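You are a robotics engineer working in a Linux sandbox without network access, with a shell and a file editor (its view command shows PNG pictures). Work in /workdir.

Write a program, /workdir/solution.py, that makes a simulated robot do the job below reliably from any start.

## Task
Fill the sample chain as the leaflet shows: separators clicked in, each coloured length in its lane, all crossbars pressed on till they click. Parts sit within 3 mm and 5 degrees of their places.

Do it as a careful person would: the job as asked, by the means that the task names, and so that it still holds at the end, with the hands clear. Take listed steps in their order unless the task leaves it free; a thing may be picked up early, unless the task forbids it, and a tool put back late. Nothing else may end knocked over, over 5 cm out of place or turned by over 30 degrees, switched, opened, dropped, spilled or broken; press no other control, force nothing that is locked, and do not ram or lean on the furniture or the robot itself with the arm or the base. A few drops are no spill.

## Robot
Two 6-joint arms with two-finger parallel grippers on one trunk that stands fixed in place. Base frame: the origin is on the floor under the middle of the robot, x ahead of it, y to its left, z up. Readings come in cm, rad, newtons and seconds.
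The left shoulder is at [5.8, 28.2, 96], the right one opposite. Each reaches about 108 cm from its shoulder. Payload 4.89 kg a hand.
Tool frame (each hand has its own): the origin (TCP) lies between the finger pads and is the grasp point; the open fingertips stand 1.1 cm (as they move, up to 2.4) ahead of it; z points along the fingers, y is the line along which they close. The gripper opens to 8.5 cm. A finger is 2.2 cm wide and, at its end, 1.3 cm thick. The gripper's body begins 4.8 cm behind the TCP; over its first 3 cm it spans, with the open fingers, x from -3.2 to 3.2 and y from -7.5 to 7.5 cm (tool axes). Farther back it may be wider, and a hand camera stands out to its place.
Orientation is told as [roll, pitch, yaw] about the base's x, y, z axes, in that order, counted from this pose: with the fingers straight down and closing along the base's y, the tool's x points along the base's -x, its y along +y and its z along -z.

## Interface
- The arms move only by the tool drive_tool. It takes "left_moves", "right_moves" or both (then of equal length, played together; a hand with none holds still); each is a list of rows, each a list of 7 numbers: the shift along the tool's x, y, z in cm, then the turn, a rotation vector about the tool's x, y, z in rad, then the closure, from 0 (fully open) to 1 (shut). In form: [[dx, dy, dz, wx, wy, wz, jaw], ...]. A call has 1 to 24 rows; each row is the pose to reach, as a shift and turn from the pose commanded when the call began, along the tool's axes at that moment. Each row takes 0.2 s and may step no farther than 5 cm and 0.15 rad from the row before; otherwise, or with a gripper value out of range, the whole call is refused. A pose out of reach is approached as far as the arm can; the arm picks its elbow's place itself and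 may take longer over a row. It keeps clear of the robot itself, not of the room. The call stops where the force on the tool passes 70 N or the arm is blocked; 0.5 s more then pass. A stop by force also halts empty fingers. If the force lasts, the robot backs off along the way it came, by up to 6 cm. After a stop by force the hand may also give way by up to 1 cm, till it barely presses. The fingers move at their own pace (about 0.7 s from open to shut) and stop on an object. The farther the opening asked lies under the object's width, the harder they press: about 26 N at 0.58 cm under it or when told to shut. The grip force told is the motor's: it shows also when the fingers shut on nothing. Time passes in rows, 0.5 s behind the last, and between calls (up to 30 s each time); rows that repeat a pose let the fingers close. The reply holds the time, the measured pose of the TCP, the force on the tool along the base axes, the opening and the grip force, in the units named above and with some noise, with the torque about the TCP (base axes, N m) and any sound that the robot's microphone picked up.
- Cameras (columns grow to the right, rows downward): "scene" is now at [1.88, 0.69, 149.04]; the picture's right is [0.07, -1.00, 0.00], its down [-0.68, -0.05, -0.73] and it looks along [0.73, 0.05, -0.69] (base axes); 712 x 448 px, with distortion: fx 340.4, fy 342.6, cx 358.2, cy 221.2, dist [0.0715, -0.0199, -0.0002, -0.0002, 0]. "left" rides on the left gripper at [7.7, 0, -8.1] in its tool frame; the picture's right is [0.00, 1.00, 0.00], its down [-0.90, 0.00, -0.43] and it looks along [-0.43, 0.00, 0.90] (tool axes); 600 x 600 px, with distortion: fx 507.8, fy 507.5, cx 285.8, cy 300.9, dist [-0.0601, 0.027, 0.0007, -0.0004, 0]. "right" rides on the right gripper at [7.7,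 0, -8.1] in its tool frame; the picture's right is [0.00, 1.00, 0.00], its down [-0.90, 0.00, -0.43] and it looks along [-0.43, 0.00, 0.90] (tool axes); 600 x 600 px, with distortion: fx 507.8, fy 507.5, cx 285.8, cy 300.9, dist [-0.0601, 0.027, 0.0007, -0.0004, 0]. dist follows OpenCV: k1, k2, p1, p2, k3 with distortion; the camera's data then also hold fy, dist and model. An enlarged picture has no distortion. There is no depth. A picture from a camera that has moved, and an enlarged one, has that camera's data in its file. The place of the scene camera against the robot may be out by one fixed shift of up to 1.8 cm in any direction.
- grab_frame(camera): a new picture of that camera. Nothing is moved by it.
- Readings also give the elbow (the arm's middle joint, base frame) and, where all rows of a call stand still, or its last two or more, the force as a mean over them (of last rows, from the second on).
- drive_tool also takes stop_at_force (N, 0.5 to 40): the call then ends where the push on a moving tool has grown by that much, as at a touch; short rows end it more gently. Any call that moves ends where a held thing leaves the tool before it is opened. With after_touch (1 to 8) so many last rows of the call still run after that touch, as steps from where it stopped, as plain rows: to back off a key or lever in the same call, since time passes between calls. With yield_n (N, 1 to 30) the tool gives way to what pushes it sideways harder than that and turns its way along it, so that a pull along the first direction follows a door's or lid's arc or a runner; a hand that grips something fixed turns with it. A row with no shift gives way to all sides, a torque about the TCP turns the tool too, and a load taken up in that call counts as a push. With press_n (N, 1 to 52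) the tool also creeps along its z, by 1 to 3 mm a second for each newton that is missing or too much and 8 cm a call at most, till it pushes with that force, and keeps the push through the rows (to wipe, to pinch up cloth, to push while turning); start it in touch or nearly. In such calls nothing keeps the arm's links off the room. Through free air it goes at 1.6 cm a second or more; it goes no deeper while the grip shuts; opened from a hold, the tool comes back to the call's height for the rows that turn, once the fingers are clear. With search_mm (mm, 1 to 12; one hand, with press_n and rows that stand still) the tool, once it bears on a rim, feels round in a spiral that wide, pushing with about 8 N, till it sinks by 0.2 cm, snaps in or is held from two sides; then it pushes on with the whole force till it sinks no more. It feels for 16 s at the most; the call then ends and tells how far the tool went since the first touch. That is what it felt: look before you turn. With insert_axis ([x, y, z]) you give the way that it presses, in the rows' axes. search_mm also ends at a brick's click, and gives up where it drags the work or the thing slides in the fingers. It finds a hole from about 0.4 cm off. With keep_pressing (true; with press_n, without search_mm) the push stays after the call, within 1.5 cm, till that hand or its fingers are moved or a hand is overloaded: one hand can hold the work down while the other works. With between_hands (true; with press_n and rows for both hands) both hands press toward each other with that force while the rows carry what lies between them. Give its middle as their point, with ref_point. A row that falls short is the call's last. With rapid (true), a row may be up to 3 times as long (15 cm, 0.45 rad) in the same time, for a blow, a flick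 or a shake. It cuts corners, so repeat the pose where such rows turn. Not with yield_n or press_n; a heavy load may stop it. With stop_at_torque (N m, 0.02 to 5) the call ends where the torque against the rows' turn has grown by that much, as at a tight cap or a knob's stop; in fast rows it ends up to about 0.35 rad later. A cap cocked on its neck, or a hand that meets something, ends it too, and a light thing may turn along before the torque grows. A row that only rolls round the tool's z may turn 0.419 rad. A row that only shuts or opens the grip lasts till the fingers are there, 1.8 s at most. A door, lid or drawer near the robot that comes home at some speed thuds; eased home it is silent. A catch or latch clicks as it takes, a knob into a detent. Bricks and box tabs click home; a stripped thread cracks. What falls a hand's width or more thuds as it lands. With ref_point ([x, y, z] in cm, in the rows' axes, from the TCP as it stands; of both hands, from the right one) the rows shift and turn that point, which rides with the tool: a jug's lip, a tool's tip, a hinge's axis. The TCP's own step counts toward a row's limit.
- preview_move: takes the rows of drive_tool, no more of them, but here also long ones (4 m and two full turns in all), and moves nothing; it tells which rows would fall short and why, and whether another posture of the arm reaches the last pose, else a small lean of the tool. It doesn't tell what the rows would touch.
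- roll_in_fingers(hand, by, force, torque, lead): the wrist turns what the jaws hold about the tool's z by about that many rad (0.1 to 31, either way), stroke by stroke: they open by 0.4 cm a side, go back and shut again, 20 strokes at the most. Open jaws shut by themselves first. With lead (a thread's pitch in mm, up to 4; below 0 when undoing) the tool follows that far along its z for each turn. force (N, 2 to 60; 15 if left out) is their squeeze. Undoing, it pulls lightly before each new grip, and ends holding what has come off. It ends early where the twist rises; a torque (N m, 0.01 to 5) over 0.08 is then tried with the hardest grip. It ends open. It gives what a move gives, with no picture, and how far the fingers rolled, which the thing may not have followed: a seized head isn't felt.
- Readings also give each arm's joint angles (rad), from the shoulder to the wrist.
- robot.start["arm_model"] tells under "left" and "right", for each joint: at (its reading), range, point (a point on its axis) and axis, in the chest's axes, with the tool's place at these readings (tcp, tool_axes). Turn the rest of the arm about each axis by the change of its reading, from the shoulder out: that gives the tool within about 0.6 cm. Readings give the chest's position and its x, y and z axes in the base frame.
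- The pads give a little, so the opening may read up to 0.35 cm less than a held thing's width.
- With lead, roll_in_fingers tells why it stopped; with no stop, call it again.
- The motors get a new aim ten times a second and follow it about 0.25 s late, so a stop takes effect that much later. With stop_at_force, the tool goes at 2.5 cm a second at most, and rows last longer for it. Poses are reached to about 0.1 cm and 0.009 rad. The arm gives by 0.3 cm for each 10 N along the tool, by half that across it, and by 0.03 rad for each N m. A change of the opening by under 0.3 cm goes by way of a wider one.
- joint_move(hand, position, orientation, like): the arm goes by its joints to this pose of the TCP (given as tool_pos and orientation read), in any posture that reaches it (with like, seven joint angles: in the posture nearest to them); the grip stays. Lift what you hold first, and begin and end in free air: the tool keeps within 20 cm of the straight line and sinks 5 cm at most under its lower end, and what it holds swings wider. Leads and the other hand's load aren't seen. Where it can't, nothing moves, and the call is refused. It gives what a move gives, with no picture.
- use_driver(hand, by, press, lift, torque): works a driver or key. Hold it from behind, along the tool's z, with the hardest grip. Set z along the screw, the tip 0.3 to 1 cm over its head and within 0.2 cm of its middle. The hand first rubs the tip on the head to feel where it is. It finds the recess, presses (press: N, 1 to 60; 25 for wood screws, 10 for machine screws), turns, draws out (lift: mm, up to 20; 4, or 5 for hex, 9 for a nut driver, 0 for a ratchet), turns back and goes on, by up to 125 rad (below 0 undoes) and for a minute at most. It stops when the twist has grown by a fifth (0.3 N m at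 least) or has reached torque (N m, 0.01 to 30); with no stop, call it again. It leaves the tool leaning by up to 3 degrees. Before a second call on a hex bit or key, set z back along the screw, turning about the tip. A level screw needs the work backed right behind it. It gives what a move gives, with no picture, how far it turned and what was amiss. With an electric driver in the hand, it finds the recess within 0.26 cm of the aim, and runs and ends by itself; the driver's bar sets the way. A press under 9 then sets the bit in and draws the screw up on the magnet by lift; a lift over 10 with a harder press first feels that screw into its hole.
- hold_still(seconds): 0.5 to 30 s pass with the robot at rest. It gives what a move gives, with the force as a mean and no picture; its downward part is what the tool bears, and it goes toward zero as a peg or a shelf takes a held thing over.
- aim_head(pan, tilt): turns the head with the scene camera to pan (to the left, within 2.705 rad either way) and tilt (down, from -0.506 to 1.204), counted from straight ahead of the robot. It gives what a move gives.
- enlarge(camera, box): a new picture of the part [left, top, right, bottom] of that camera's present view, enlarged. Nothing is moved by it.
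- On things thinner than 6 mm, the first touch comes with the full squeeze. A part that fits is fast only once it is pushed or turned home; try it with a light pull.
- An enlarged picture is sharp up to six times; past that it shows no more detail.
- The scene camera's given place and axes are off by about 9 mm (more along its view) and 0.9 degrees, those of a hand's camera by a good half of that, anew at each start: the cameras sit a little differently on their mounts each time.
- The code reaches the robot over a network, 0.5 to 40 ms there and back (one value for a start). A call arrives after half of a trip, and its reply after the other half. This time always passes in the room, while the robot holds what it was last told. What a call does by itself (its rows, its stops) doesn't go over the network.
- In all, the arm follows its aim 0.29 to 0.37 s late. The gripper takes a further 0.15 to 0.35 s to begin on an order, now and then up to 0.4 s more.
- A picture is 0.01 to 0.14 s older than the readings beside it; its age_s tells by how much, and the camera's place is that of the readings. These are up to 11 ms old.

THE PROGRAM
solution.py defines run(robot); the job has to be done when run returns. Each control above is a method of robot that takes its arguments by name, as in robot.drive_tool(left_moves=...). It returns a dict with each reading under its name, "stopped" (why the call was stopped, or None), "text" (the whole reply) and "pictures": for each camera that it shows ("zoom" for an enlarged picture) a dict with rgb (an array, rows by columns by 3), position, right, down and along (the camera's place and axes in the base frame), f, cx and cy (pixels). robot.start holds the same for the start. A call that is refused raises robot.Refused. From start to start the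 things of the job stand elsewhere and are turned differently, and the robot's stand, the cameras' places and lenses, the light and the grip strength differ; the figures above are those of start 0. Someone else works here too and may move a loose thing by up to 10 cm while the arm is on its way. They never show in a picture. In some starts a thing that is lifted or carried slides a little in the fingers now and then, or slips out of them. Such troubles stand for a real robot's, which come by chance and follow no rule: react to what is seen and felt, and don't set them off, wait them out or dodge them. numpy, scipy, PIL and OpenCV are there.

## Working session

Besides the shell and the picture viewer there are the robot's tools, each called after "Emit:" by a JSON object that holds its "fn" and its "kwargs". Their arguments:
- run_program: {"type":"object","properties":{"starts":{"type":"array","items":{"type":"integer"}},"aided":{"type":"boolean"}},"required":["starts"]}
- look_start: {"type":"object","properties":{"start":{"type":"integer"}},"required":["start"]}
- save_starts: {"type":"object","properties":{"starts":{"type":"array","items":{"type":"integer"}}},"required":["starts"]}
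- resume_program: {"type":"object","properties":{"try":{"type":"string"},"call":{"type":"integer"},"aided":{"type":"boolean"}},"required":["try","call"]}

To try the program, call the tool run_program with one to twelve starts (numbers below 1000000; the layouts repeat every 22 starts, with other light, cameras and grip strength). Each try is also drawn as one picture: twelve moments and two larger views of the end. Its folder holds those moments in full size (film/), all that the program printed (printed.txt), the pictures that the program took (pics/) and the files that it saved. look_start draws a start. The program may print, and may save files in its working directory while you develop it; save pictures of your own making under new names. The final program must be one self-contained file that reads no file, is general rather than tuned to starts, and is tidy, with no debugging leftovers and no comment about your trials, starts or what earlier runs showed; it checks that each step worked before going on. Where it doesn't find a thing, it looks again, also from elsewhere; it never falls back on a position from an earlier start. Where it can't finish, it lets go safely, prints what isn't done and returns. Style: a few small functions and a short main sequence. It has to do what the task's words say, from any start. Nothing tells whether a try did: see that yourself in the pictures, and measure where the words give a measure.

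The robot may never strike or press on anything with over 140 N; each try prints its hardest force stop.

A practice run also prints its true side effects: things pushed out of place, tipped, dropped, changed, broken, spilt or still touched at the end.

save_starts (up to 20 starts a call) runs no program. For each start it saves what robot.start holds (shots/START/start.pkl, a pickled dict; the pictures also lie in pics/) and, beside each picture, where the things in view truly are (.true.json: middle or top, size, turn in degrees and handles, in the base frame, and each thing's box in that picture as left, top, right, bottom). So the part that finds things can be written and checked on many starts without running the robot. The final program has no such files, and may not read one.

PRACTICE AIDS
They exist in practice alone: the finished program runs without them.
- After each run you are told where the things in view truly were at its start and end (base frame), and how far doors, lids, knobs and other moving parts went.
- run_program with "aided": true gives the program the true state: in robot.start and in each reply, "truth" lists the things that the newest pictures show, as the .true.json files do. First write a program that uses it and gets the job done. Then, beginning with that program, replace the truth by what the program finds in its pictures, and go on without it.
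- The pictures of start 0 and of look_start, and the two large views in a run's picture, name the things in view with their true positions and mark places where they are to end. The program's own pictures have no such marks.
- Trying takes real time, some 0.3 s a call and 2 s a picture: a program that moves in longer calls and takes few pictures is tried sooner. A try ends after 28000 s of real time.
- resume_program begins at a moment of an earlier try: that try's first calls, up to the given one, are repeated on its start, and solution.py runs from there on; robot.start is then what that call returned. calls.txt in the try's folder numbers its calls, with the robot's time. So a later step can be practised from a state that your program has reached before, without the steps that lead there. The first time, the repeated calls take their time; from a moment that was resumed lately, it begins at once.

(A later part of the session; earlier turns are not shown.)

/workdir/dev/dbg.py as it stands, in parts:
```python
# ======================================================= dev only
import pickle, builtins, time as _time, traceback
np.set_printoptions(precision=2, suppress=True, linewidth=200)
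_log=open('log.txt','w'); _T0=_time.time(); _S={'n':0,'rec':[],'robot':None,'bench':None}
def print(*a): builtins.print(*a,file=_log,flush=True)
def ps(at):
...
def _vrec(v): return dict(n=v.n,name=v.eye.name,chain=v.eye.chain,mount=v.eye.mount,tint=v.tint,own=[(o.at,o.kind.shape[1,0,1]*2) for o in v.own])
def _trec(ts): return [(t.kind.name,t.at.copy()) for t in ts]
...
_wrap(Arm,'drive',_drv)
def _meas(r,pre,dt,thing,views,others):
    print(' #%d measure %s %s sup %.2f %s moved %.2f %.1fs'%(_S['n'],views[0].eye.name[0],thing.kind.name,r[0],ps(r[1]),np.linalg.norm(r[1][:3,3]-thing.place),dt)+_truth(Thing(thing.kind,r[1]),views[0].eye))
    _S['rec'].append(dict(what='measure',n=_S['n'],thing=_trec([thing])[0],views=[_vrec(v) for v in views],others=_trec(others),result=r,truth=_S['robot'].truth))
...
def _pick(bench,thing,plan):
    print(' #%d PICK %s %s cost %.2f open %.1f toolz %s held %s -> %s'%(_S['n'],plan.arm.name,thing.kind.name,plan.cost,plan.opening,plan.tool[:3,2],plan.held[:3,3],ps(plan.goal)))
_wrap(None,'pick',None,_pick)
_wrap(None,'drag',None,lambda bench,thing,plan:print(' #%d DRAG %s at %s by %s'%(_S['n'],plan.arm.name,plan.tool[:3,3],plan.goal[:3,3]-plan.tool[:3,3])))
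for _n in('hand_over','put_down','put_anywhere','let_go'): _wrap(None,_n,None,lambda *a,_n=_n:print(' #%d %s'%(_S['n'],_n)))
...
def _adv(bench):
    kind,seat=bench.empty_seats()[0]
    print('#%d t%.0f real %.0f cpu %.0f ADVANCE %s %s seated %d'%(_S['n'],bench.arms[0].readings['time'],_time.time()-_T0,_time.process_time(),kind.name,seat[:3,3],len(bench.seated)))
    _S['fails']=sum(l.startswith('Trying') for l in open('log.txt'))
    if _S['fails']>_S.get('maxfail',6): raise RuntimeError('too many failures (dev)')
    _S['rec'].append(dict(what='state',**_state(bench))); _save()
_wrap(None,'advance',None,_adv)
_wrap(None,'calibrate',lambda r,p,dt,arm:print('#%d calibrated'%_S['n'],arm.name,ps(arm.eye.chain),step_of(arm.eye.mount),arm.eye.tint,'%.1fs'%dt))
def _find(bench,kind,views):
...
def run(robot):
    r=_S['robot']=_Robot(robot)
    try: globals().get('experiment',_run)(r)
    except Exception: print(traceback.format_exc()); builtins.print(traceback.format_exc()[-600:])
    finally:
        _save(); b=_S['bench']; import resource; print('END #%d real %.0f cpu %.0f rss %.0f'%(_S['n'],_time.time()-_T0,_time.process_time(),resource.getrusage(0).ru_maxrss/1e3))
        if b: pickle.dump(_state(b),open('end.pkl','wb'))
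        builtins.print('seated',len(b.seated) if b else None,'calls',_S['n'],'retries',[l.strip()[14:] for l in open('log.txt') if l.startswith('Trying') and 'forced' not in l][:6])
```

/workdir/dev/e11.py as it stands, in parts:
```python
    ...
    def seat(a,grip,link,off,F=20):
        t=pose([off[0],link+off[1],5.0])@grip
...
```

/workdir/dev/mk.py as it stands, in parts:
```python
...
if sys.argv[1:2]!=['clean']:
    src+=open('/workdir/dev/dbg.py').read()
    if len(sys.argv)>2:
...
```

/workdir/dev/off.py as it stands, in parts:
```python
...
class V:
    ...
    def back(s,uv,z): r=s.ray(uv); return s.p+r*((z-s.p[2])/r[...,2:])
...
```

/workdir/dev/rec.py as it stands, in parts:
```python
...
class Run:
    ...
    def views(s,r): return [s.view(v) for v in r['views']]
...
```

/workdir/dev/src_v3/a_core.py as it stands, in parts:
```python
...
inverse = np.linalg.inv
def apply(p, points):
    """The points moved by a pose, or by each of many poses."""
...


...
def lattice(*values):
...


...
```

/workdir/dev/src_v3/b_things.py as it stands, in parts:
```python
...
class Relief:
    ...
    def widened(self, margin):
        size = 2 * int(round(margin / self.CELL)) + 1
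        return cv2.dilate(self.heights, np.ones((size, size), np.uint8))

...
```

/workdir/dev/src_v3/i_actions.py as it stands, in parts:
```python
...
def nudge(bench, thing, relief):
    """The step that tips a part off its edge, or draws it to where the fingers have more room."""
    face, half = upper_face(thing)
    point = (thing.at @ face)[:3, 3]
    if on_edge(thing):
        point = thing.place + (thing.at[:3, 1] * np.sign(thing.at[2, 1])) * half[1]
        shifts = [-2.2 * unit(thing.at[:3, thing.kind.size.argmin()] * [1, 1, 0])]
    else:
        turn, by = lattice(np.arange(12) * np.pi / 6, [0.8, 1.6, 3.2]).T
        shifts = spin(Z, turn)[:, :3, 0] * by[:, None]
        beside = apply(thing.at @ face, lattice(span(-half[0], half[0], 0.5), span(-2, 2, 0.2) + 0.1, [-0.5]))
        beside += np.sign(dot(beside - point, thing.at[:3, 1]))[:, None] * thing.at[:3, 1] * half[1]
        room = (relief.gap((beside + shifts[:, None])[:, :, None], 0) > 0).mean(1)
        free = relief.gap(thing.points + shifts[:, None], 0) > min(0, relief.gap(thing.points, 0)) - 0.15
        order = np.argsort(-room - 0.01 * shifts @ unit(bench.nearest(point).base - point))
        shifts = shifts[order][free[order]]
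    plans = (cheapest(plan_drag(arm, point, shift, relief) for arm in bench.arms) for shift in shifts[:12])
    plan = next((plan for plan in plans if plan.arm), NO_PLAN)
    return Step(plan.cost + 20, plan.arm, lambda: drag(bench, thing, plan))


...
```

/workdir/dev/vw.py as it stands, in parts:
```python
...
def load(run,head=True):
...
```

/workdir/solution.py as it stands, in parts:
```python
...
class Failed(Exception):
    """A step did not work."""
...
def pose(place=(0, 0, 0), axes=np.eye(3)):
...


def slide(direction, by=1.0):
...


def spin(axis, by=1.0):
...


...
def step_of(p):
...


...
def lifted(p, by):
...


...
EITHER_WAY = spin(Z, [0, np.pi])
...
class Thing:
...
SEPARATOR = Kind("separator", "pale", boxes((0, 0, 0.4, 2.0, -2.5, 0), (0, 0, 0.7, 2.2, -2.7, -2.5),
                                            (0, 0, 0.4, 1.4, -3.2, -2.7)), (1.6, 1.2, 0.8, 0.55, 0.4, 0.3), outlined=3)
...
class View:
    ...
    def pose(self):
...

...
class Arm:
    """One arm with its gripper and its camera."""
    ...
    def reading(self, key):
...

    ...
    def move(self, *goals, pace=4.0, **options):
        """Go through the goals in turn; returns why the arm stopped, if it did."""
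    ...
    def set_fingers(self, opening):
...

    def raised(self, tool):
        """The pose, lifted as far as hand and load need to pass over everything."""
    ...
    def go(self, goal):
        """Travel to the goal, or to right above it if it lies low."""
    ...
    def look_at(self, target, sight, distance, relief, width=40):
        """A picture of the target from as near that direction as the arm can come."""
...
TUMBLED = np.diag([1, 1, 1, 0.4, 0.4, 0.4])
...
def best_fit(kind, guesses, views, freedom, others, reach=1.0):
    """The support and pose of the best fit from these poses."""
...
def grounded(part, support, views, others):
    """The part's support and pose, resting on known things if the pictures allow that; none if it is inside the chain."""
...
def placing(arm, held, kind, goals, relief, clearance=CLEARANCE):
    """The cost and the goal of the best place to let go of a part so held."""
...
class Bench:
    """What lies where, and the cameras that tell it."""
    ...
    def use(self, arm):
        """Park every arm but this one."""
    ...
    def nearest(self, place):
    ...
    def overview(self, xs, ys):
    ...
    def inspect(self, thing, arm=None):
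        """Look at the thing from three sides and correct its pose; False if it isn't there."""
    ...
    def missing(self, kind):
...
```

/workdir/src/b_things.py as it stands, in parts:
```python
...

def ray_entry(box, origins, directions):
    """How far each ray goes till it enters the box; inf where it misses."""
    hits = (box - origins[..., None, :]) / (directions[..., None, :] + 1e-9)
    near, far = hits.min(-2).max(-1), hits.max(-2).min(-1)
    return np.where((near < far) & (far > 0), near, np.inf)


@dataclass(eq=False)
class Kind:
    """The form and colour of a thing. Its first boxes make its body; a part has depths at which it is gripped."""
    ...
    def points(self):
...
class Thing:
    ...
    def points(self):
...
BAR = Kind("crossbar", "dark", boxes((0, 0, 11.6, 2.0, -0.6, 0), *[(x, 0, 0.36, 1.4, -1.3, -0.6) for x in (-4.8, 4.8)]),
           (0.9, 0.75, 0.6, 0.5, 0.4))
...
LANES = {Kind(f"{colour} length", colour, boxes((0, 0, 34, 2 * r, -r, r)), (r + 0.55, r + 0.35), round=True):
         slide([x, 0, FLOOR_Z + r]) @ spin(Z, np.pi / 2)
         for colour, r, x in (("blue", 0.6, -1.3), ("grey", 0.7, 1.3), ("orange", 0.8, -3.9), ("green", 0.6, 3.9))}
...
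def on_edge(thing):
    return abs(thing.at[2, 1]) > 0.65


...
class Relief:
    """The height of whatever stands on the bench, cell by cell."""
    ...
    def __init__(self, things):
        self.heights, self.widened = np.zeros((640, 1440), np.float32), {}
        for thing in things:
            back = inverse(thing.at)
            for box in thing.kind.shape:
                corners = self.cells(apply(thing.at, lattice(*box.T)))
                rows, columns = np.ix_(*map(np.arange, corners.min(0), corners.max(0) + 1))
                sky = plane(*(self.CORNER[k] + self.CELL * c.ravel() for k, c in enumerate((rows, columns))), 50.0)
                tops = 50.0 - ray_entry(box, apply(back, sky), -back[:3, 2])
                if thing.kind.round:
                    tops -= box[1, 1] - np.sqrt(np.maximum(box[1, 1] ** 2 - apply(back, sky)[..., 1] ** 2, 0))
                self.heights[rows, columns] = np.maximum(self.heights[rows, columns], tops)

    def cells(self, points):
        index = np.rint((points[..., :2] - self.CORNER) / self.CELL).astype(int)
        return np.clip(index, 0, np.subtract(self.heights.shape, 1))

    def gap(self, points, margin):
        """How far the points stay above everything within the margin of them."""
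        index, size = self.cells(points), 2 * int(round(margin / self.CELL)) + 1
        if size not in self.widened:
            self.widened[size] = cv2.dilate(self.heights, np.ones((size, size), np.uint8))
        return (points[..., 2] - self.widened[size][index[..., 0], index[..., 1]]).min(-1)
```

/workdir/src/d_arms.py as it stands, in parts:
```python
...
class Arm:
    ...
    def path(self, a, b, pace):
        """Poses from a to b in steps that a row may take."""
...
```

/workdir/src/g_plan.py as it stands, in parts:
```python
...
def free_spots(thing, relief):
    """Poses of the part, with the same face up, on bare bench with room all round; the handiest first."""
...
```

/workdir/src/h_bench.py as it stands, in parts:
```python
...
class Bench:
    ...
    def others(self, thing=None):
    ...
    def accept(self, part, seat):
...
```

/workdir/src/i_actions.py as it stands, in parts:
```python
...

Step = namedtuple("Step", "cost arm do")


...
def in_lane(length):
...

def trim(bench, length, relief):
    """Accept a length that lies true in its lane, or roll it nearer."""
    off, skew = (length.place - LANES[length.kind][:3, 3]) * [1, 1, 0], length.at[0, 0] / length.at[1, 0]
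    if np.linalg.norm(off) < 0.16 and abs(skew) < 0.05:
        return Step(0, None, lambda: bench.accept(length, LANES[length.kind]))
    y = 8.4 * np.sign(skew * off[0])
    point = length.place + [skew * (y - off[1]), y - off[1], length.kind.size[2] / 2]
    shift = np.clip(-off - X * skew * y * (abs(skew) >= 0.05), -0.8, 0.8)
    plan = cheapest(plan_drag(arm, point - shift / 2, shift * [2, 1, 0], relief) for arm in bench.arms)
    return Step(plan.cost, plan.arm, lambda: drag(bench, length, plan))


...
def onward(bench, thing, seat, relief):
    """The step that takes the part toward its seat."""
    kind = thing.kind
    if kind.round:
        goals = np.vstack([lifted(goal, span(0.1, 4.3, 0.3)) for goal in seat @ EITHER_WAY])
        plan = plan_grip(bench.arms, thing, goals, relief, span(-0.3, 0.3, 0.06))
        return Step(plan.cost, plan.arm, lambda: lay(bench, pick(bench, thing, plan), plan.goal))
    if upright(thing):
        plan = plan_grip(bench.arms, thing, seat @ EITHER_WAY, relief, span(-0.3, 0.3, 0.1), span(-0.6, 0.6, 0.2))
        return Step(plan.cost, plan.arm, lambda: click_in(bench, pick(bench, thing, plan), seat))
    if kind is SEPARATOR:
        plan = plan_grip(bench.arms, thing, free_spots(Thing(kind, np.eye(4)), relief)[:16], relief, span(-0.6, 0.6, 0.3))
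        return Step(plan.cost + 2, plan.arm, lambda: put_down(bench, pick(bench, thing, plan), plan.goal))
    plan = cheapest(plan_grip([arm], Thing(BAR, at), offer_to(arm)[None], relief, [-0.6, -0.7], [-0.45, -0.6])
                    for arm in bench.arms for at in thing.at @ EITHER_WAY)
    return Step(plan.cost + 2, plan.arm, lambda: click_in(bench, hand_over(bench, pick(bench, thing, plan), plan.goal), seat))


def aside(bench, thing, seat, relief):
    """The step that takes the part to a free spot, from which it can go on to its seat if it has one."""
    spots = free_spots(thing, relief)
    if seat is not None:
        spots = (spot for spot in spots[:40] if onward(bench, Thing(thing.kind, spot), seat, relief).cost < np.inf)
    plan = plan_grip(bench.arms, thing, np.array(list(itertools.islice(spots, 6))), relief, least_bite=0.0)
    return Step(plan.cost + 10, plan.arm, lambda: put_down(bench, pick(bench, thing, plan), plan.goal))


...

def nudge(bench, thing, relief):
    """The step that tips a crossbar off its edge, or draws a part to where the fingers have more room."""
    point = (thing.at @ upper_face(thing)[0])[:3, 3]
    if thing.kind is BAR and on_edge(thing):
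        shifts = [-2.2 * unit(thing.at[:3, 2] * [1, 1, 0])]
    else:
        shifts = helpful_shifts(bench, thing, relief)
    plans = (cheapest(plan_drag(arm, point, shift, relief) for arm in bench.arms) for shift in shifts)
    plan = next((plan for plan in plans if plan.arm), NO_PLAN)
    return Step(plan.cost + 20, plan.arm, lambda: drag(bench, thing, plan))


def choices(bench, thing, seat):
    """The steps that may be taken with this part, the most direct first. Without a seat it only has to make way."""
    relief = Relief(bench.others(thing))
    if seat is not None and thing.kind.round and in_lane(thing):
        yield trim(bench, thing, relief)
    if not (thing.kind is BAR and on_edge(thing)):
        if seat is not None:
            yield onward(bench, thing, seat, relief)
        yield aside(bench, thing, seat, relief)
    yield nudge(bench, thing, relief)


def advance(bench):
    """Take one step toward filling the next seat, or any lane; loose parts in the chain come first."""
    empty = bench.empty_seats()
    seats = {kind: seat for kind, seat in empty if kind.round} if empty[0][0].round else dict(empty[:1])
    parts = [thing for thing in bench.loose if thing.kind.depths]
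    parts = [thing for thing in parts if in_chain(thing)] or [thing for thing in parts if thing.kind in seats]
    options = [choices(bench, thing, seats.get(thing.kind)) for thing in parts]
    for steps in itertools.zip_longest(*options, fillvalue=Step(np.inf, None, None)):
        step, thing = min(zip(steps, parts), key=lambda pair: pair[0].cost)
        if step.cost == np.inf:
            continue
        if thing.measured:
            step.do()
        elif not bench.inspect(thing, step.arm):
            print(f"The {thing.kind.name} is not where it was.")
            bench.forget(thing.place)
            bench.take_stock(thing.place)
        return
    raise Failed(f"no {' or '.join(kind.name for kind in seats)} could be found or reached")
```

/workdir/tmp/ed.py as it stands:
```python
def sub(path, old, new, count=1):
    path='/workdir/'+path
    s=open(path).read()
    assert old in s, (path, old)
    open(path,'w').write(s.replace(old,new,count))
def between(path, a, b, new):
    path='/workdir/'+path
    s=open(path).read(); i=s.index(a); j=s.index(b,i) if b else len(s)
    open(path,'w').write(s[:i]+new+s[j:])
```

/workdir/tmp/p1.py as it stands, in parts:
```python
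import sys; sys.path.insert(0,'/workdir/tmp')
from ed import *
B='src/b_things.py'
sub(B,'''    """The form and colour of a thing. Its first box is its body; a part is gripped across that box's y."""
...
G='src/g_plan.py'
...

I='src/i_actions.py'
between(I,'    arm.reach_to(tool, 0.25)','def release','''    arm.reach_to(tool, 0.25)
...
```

```bash
cd /workdir && cat > tmp/p2.py <<'E'
import sys; sys.path.insert(0,'/workdir/tmp')
from ed import *
I='src/i_actions.py'
sub(I,'''Step = namedtuple("Step", "cost arm do")
''','''Step = namedtuple("Step", "cost arm do", defaults=[None] * 2)
NO_STEP = Step(np.inf)
''')
sub(I,'''def trim(bench, length, relief):
    """Accept a length that lies true in its lane, or roll it nearer."""
    off, skew = (length.place - LANES[length.kind][:3, 3]) * [1, 1, 0], length.at[0, 0] / length.at[1, 0]
    if np.linalg.norm(off) < 0.16 and abs(skew) < 0.05:
        return Step(0, None, lambda: bench.accept(length, LANES[length.kind]))
''','''def trim(bench, length, seat, relief):
    """Accept a length that lies true in its lane, or roll it nearer."""
    if seat is None or not length.kind.round or not in_lane(length):
        return NO_STEP
    off, skew = (length.place - seat[:3, 3]) * [1, 1, 0], length.at[0, 0] / length.at[1, 0]
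    if np.linalg.norm(off) < 0.16 and abs(skew) < 0.05:
        return Step(0, None, lambda: bench.accept(length, seat))
''')
sub(I,'''    kind = thing.kind
    if kind.round:
        goals''','''    kind = thing.kind
    if seat is None or on_edge(thing):
        return NO_STEP
    if kind.round:
        goals''')
sub(I,'''    spots = free_spots(thing, relief)
    if seat''','''    if on_edge(thing):
        return NO_STEP
    spots = free_spots(thing, relief)
    if seat''')
sub(I,'def nudge(bench, thing, relief):','def nudge(bench, thing, _seat, relief):')
sub(I,'    if thing.kind is BAR and on_edge(thing):','    if on_edge(thing):')
between(I,'def choices','def advance','')
between(I,'    options = [choices','        if step.cost == np.inf','''    for way in (trim, onward, aside, nudge):
        steps = ((way(bench, thing, seats.get(thing.kind), Relief(bench.others(thing))), thing) for thing in parts)
        step, thing = min(steps, key=lambda pair: pair[0].cost, default=(NO_STEP, None))
''')
sub('src/b_things.py','''    return abs(thing.at[2, 1]) > 0.65''','''    return thing.kind is BAR and abs(thing.at[2, 1]) > 0.65''')
E
python3 tmp/p2.py; python3 -c "
import resource,numpy,cv2
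print(resource.getrusage(0).ru_maxrss/1e3)
from scipy.optimize import least_squares
from scipy.spatial.distance import cdist
from scipy.spatial.transform import Rotation
print(resource.getrusage(0).ru_maxrss/1e3)"; OMP_NUM_THREADS=1 python3 -m cProfile -s tottime tmp/t1.py 017_start18 2>&1 | cut -c1-150 | sed -n '/^DONE/,+22p'; grep END runs/0{11,16}*/log.txt | head -5
```

```text
43.648
91.308
DONE
total 64s rss 150
         7751554 function calls (7722150 primitive calls) in 65.396 seconds

   Ordered by: internal time

   ncalls  tottime  percall  cumtime  percall filename:lineno(function)
   199356   27.656    0.000   27.656    0.000 {method 'reduce' of 'numpy.ufunc' objects}
   101675    6.953    0.000    7.386    0.000 src:74(apply)
     7536    4.725    0.001   31.529    0.004 src:112(ray_entry)
    79399    4.562    0.000    8.383    0.000 src:259(cells)
    71863    2.759    0.000   11.615    0.000 src:263(gap)
    84608    2.582    0.000    2.918    0.000 _methods.py:98(_clip)
      104    1.647    0.016   38.791    0.373 src:246(__init__)
    26930    0.825    0.000    2.540    0.000 numeric.py:1556(cross)
    13465    0.823    0.000    5.161    0.000 src:504(wrist)
    29564    0.795    0.000    0.861    0.000 shape_base.py:380(stack)
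   180038    0.769    0.000    0.769    0.000 {method 'astype' of 'numpy.ndarray' objects}
    47983    0.610    0.000    0.831    0.000 _stride_tricks_impl.py:340(_broadcast_to)
   161580    0.594    0.000    0.905    0.000 numeric.py:1420(normalize_axis_tuple)
    28854    0.584    0.000    1.125    0.000 _linalg.py:557(inv)
      164    0.464    0.003   24.330    0.148 src:885(plan_pinch)
    80790    0.424    0.000    1.522    0.000 numeric.py:1482(moveaxis)
runs/016_start0/log.txt:END #1314 real 4132 cpu 384
runs/016_start1/log.txt:END #952 real 2951 cpu 280
runs/016_start2/log.txt:END #1053 real 3290 cpu 268
```

```bash
cd /workdir && cat > tmp/p3.py <<'E'
import sys; sys.path.insert(0,'/workdir/tmp')
from ed import *
B='src/b_things.py'
between(B,'def ray_entry','@dataclass(eq=False)\nclass Kind','')
between(B,'        for thing in things:\n            back','    def cells','''        for thing in things:
            for box in thing.kind.shape:
                self.add(box, thing.at, thing.kind.round)

    def add(self, box, at, rounded):
        corners = self.cells(apply(at, lattice(*box.T)))
        cells = np.ix_(*map(np.arange, corners.min(0), corners.max(0) + 1))
        along_x, along_y, upward, origin = inverse(at)[:3].T[..., None, None]
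        ground = origin + sum(way * (corner + self.CELL * c) for way, corner, c in zip((along_x, along_y), self.CORNER, cells))
        crossings = (box[..., None, None] - ground) / (upward + 1e-9)
        bottom, top = crossings.min(0).max(0), crossings.max(0).min(0)
        sunk = box[1, 1] - np.sqrt(np.maximum(box[1, 1] ** 2 - ground[1] ** 2, 0)) if rounded else 0
        self.heights[cells] = np.maximum(self.heights[cells], (top - sunk) * (bottom < top))

''')
sub(B,'''        index = np.rint((points[..., :2] - self.CORNER) / self.CELL).astype(int)
        return np.clip(index, 0, np.subtract(self.heights.shape, 1))
''','''        return tuple(np.clip((points[..., k] - self.CORNER[k]) / self.CELL + 0.5, 0, size - 1).astype(int)
                     for k, size in enumerate(self.heights.shape))
''')
sub(B,'''        corners = self.cells(apply(at, lattice(*box.T)))
        cells = np.ix_(*map(np.arange, corners.min(0), corners.max(0) + 1))
''','''        cells = np.ix_(*(np.arange(c.min(), c.max() + 1) for c in self.cells(apply(at, lattice(*box.T)))))
''')
sub(B,'''        index, size = self.cells(points), 2 * int(round(margin / self.CELL)) + 1
''','''        size = 2 * int(round(margin / self.CELL)) + 1
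''')
sub(B,'self.widened[size][index[..., 0], index[..., 1]]','self.widened[size][self.cells(points)]')
E
python3 tmp/p3.py; grep -n ray_entry src/*; OMP_NUM_THREADS=1 python3 -m cProfile -s tottime tmp/t1.py 017_start18 2>&1 | cut -c1-170 | sed -n '1,36p'
```

```text
== 017_start18
  PICK right crossbar (-1.1 -18.8 1.8 | yaw 38 xz 0.11 yz 0.00 zz 0.99) cost 0.26 open 3.4 toolz [-0.07 -0.06 -1.  ] held [0.93 0.   1.9 ] -> (3.0 -22.0 1.3 | yaw 0 xz 0.
  PICK left separator (1.8 22.0 3.9 | yaw 167 xz 0.00 yz -0.00 zz 1.00) cost 0.01 open 3.6 toolz [-0.  0. -1.] held [ 0.  -0.   0.8] -> (2.6 -5.6 4.3 | yaw 180 xz 0.00 yz
  PICK left separator (-2.6 23.0 3.9 | yaw 167 xz 0.00 yz -0.00 zz 1.00) cost 0.01 open 3.6 toolz [-0.  0. -1.] held [ 0.  -0.   0.8] -> (0.0 -5.6 4.3 | yaw 180 xz 0.00 y
  PICK left separator (-7.0 24.0 3.9 | yaw 167 xz 0.00 yz -0.00 zz 1.00) cost 0.01 open 3.6 toolz [-0.  0. -1.] held [ 0.  -0.   0.8] -> (-2.6 -5.6 4.3 | yaw 180 xz 0.00 
  PICK left separator (3.0 27.5 3.9 | yaw 167 xz 0.00 yz -0.00 zz 1.00) cost 0.01 open 3.6 toolz [-0.  0. -1.] held [ 0.  -0.   0.8] -> (2.6 5.6 4.3 | yaw 180 xz 0.00 yz 
  PICK left separator (-1.4 28.5 3.9 | yaw 167 xz 0.00 yz -0.00 zz 1.00) cost 0.01 open 3.6 toolz [-0.  0. -1.] held [ 0.  -0.   0.8] -> (0.0 5.6 4.3 | yaw 180 xz 0.00 yz
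  PICK left separator (-5.8 29.5 3.9 | yaw 167 xz 0.00 yz -0.00 zz 1.00) cost 0.01 open 3.6 toolz [-0.  0. -1.] held [ 0.  -0.   0.8] -> (-2.6 5.6 4.3 | yaw 180 xz 0.00 y
  PICK left grey length (20.7 6.9 2.3 | yaw 103 xz 0.00 yz 0.00 zz 1.00) cost 1.26 open 2.3 toolz [ 0.19  0.05 -0.98] held [-1.   -0.    1.87] -> (1.3 0.0 3.0 | yaw 90 xz
     4.8s
  PICK left blue length (24.3 7.7 2.1 | yaw 103 xz 0.00 yz 0.00 zz 1.00) cost 1.74 open 2.6 toolz [ 0.38  0.09 -0.92] held [-1.   -0.    1.87] -> (-1.3 0.0 3.8 | yaw 90 x
     4.3s
  PICK left green length (13.7 5.3 2.2 | yaw 103 xz 0.00 yz 0.00 zz 1.00) cost 2.69 open 2.1 toolz [-0.  0. -1.] held [ 0.   -0.    1.87] -> (3.9 0.0 5.9 | yaw 90 xz 0.00
     4.8s
  PICK left orange length (17.2 6.1 2.3 | yaw 103 xz 0.00 yz 0.00 zz 1.00) cost 2.32 open 3.0 toolz [ 0.19  0.05 -0.98] held [0.   0.   1.87] -> (-3.9 0.0 5.8 | yaw 90 xz
     2.4s
  PICK right crossbar (3.0 -22.0 1.3 | yaw 0 xz 0.00 yz 0.00 zz 1.00) cost 0.31 open 3.4 toolz [-0.2   0.   -0.98] held [0.93 0.   1.9 ] -> (0.0 -5.6 5.0 | yaw 0 xz 0.00 
  PICK right crossbar (16.7 -37.0 2.2 | yaw 88 xz 0.19 yz 0.00 zz 0.98) cost 0.63 open 3.4 toolz [-0.   -0.01 -1.  ] held [1.56 0.   1.55] -> (0.0 5.6 5.0 | yaw 180 xz 0.
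  PICK right crossbar (22.5 -16.4 1.3 | yaw 161 xz 0.00 yz -0.00 zz 1.00) cost 0.68 open 3.4 toolz [ 0.19 -0.06 -0.98] held [-1.42 -0.    2.  ] -> (0.0 0.0 5.0 | yaw 180 
  PICK right crossbar (26.4 -33.1 1.5 | yaw 151 xz 0.05 yz 0.00 zz 1.00) cost 0.77 open 3.4 toolz [ 0.13 -0.07 -0.99] held [-0.44 -0.    1.8 ] -> (0.0 11.2 5.0 | yaw 180 
  DRAG right crossbar (6.3 -36.6 0.4 | yaw 11 xz -0.00 yz -0.00 zz -1.00) tool (6.3 -36.3 3.4 | yaw 180 xz 0.00 yz 0.00 zz -1.00) by [-3.6  0.   0. ]
     4.5s
  PICK right crossbar (2.7 -36.6 0.4 | yaw 11 xz 0.00 yz -0.00 zz -1.00) cost 5.30 open 2.9 toolz [ 0.55  0.1  -0.83] held [-2.57  0.    4.55] -> (-2.0 0.0 14.0 | yaw 0 x
DONE
total 31s rss 142
         7961434 function calls (7932025 primitive calls) in 32.093 seconds

   Ordered by: internal time

   ncalls  tottime  percall  cumtime  percall filename:lineno(function)
    93747    5.644    0.000    6.015    0.000 src:74(apply)
     7536    3.171    0.000    7.596    0.001 src:245(add)
    71863    2.787    0.000    8.556    0.000 src:258(gap)
   238197    2.619    0.000    5.008    0.000 src:255(<genexpr>)
   214428    1.964    0.000    1.964    0.000 {method 'reduce' of 'numpy.ufunc' objects}
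   164007    1.120    0.000    1.120    0.000 _methods.py:98(_clip)
```

```bash
cd /workdir && python3 - <<'E'
import sys; sys.path.insert(0,'/workdir/tmp')
from ed import *
D='dev/dbg.py'
sub(D,"import pickle, builtins, time as _time, traceback\n","import pickle, builtins, time as _time, traceback, resource, os\ncv2.setNumThreads(1)\n")
sub(D,"    if _S['fails']>_S.get('maxfail',6): raise RuntimeError('too many failures (dev)')\n","    if _S['fails']>_S.get('maxfail',6): raise RuntimeError('too many failures (dev)')\n    if resource.getrusage(0).ru_maxrss>420e3: raise RuntimeError('memory (dev)')\n    if _time.time()-_T0>_S.get('maxreal',5400): raise RuntimeError('real time (dev)')\n")
sub(D,"print('#%d t%.0f real %.0f cpu %.0f ADVANCE %s %s seated %d'%(_S['n'],bench.arms[0].readings['time'],_time.time()-_T0,_time.process_time(),","print('#%d t%.0f real %.0f cpu %.0f rss %.0f ADVANCE %s %s seated %d'%(_S['n'],bench.arms[0].readings['time'],_time.time()-_T0,_time.process_time(),resource.getrusage(0).ru_maxrss/1e3,")
sub(D,"b=_S['bench']; import resource; print","b=_S['bench']; print")
sub(D,"def _meas(","""def _grip(arm,kind,at,_f=Arm.grip):
    try: _f(arm,kind,at)
    finally: print('   #%d grip w %.2f tool %s held %s'%(_S['n'],arm.reading('grip_width'),arm.pose[:3,3],(inverse(arm.pose)@at)[:3,3]))
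Arm.grip=_grip
def _meas(""")
sub(D,"plan.opening,plan.tool[:3,2],plan.held[:3,3],ps(plan.goal)))","plan.opening,plan.tool[:3,2],plan.held[:3,3],ps(plan.goal)),'from',ps(thing.at),'tooly',plan.tool[:3,1])")
sub(D,"print(' #%d DRAG %s at %s by %s'%(_S['n'],plan.arm.name,plan.tool[:3,3],plan.goal[:3,3]-plan.tool[:3,3]))","print(' #%d DRAG %s %s at %s by %s'%(_S['n'],plan.arm.name,thing.kind.name,ps(plan.tool),plan.goal[:3,3]-plan.tool[:3,3]))")
E
cat > dev/e14.py <<'E'

# ---- experiment: truth-seeded separator finder; forced drops on the way in some starts
RNG=np.random.default_rng()
START=int(os.getcwd().split('start')[-1]); FORCED=START%22 in (6,16,4,9,1,7)
_click=click_in; DROPPED=set()
def click_in(bench,arm,seat):
    if FORCED and arm.load.kind is SEPARATOR and id(seat) not in DROPPED:
        DROPPED.add(id(seat))
        _,goal=placing(arm,arm.load,seat@EITHER_WAY,Relief(bench.others()),-0.2); tool=goal@inverse(arm.load.at)
        if RNG.random()<0.2:
            arm.go(tool); arm.move(lifted(tool,RNG.uniform(1.2,3)),pace=0.5); how='above slot'; arm.load=None; arm.set_fingers(3.0)
        else:
            start=arm.raised(arm.pose); way=[start]+[arm.raised(p) for p in arm.path(start,arm.raised(tool),3.6)]; way+=way[-1:]*3
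            k=int(RNG.integers(0,len(way)-3)); back=inverse(arm.pose); how='row %d of %d'%(k,len(way)-3); arm.load=None; arm.opening=3.0
            arm.readings.update(arm.robot.drive_tool(**{arm.name+'_moves':[[*step_of(back@p).tolist(),1.0 if i<k else 0.65] for i,p in enumerate(way[:k+3][:24])]}))
        print(' #%d forced drop %s at'%(_S['n'],how),arm.pose[:3,3]); _S['maxfail']=_S.get('maxfail',6)+1
        raise Failed('forced drop')
    return _click(bench,arm,seat)
def loose_truth(eye,known):
    T=[(apply(inverse(eye.chain),t['centre'])*[1,1,0]+Z*(t['centre'][2]-74),t) for t in _S['robot'].truth if t['name']=='separator']
    return [(c,t) for c,t in T if all(np.linalg.norm(apply(k.at,-1.6*Z)-c)>0.7 for k in known if k.kind is SEPARATOR)]
def measure_separator(near,views,others):
    L=[(c,t) for c,t in loose_truth(views[0].eye,others) if np.linalg.norm(c-apply(near,-1.6*Z))<4.5]
    if not L: return 0.0,near
    c,t=min(L,key=lambda p:np.linalg.norm(p[0]-apply(near,-1.6*Z))); yaw=np.radians(t['yaw']); G=[]
    for a,r in lattice(yaw+np.arange(24)*np.pi/12,[0,-.3,.3,-.7,.7,np.pi/2]):
        g=slide(c)@spin(Z,a)@spin(Y,np.radians(t['tilt']))@spin(Z,r)@slide(Z,1.6)
        if (abs(g[2,1])>.8 and t['tilt']>30 and c[2]>1) or (abs(g[2,1])<.8 and abs(np.sin(np.arctan2(g[1,1],g[0,1])-yaw))<.14): G.append(g)
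    s,at=best_fit(SEPARATOR,G,views,TUMBLED/3,others,0.35)
    if t['tilt']<3: at=slide(at[:3,3])@spin(Z,np.arctan2(at[1,0],at[0,0]))
    s2,at2=grounded(Thing(SEPARATOR,at),s,views,others)
    print('   seeds %d free %.2f'%(len(G),s),ps(at))
    _S['rec'].append(dict(what='lost',n=_S['n'],thing=('separator',at2),free=(s,at),support=s2,views=[_vrec(v) for v in views],others=_trec(others),truth=_S['robot'].truth))
    return max(s2,.46),at2
def seeded(bench,near):
    over=[bench.overview([-14,36],ys) for ys in ((-27,27),(16,66))]; T=_S['robot'].truth
    arm=bench.use(bench.nearest(near)); top=arm.look_at(near*[1,1,0],-Z,42,Relief(bench.others()),30); eye=top.eye
    _S['rec'].append(dict(what='search',n=_S['n'],near=near,views=[_vrec(v) for v in [top]+over],others=_trec(bench.others()),truth=_S['robot'].truth))
    L=loose_truth(eye,bench.others())
    if not L: bench.overview([-14,36],(-40,40)); L=loose_truth(eye,bench.others())
    for c,t in L[:bench.missing(SEPARATOR)]:
        print(' #%d LOST at'%_S['n'],c,t['yaw'],t['tilt'],'from',near)
        th=Thing(SEPARATOR,slide(c+RNG.normal(0,.4,3)*[1,1,0]+1.6*Z))
        if bench.inspect(th): th.measured=True; bench.loose.append(th)
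_stock=Bench.take_stock
def _st(bench,near=None):
    _stock(bench,near)
    if near is not None and bench.missing(SEPARATOR)>0: seeded(bench,near)
Bench.take_stock=_st
_advance=advance
def advance(bench):
    if FORCED and len(bench.seated)>=6: raise RuntimeError('separators done (dev)')
    return _advance(bench)
_S['maxreal']=4200
E
python3 dev/mk.py dev/e14.py && python3 -m pyflakes solution.py 2>/dev/null | head; python3 -c "exec(open('solution.py').read().replace(\"int(os.getcwd().split('start')[-1])\",'0'))"; rm -f log.txt
```

```text
1510 lines
```

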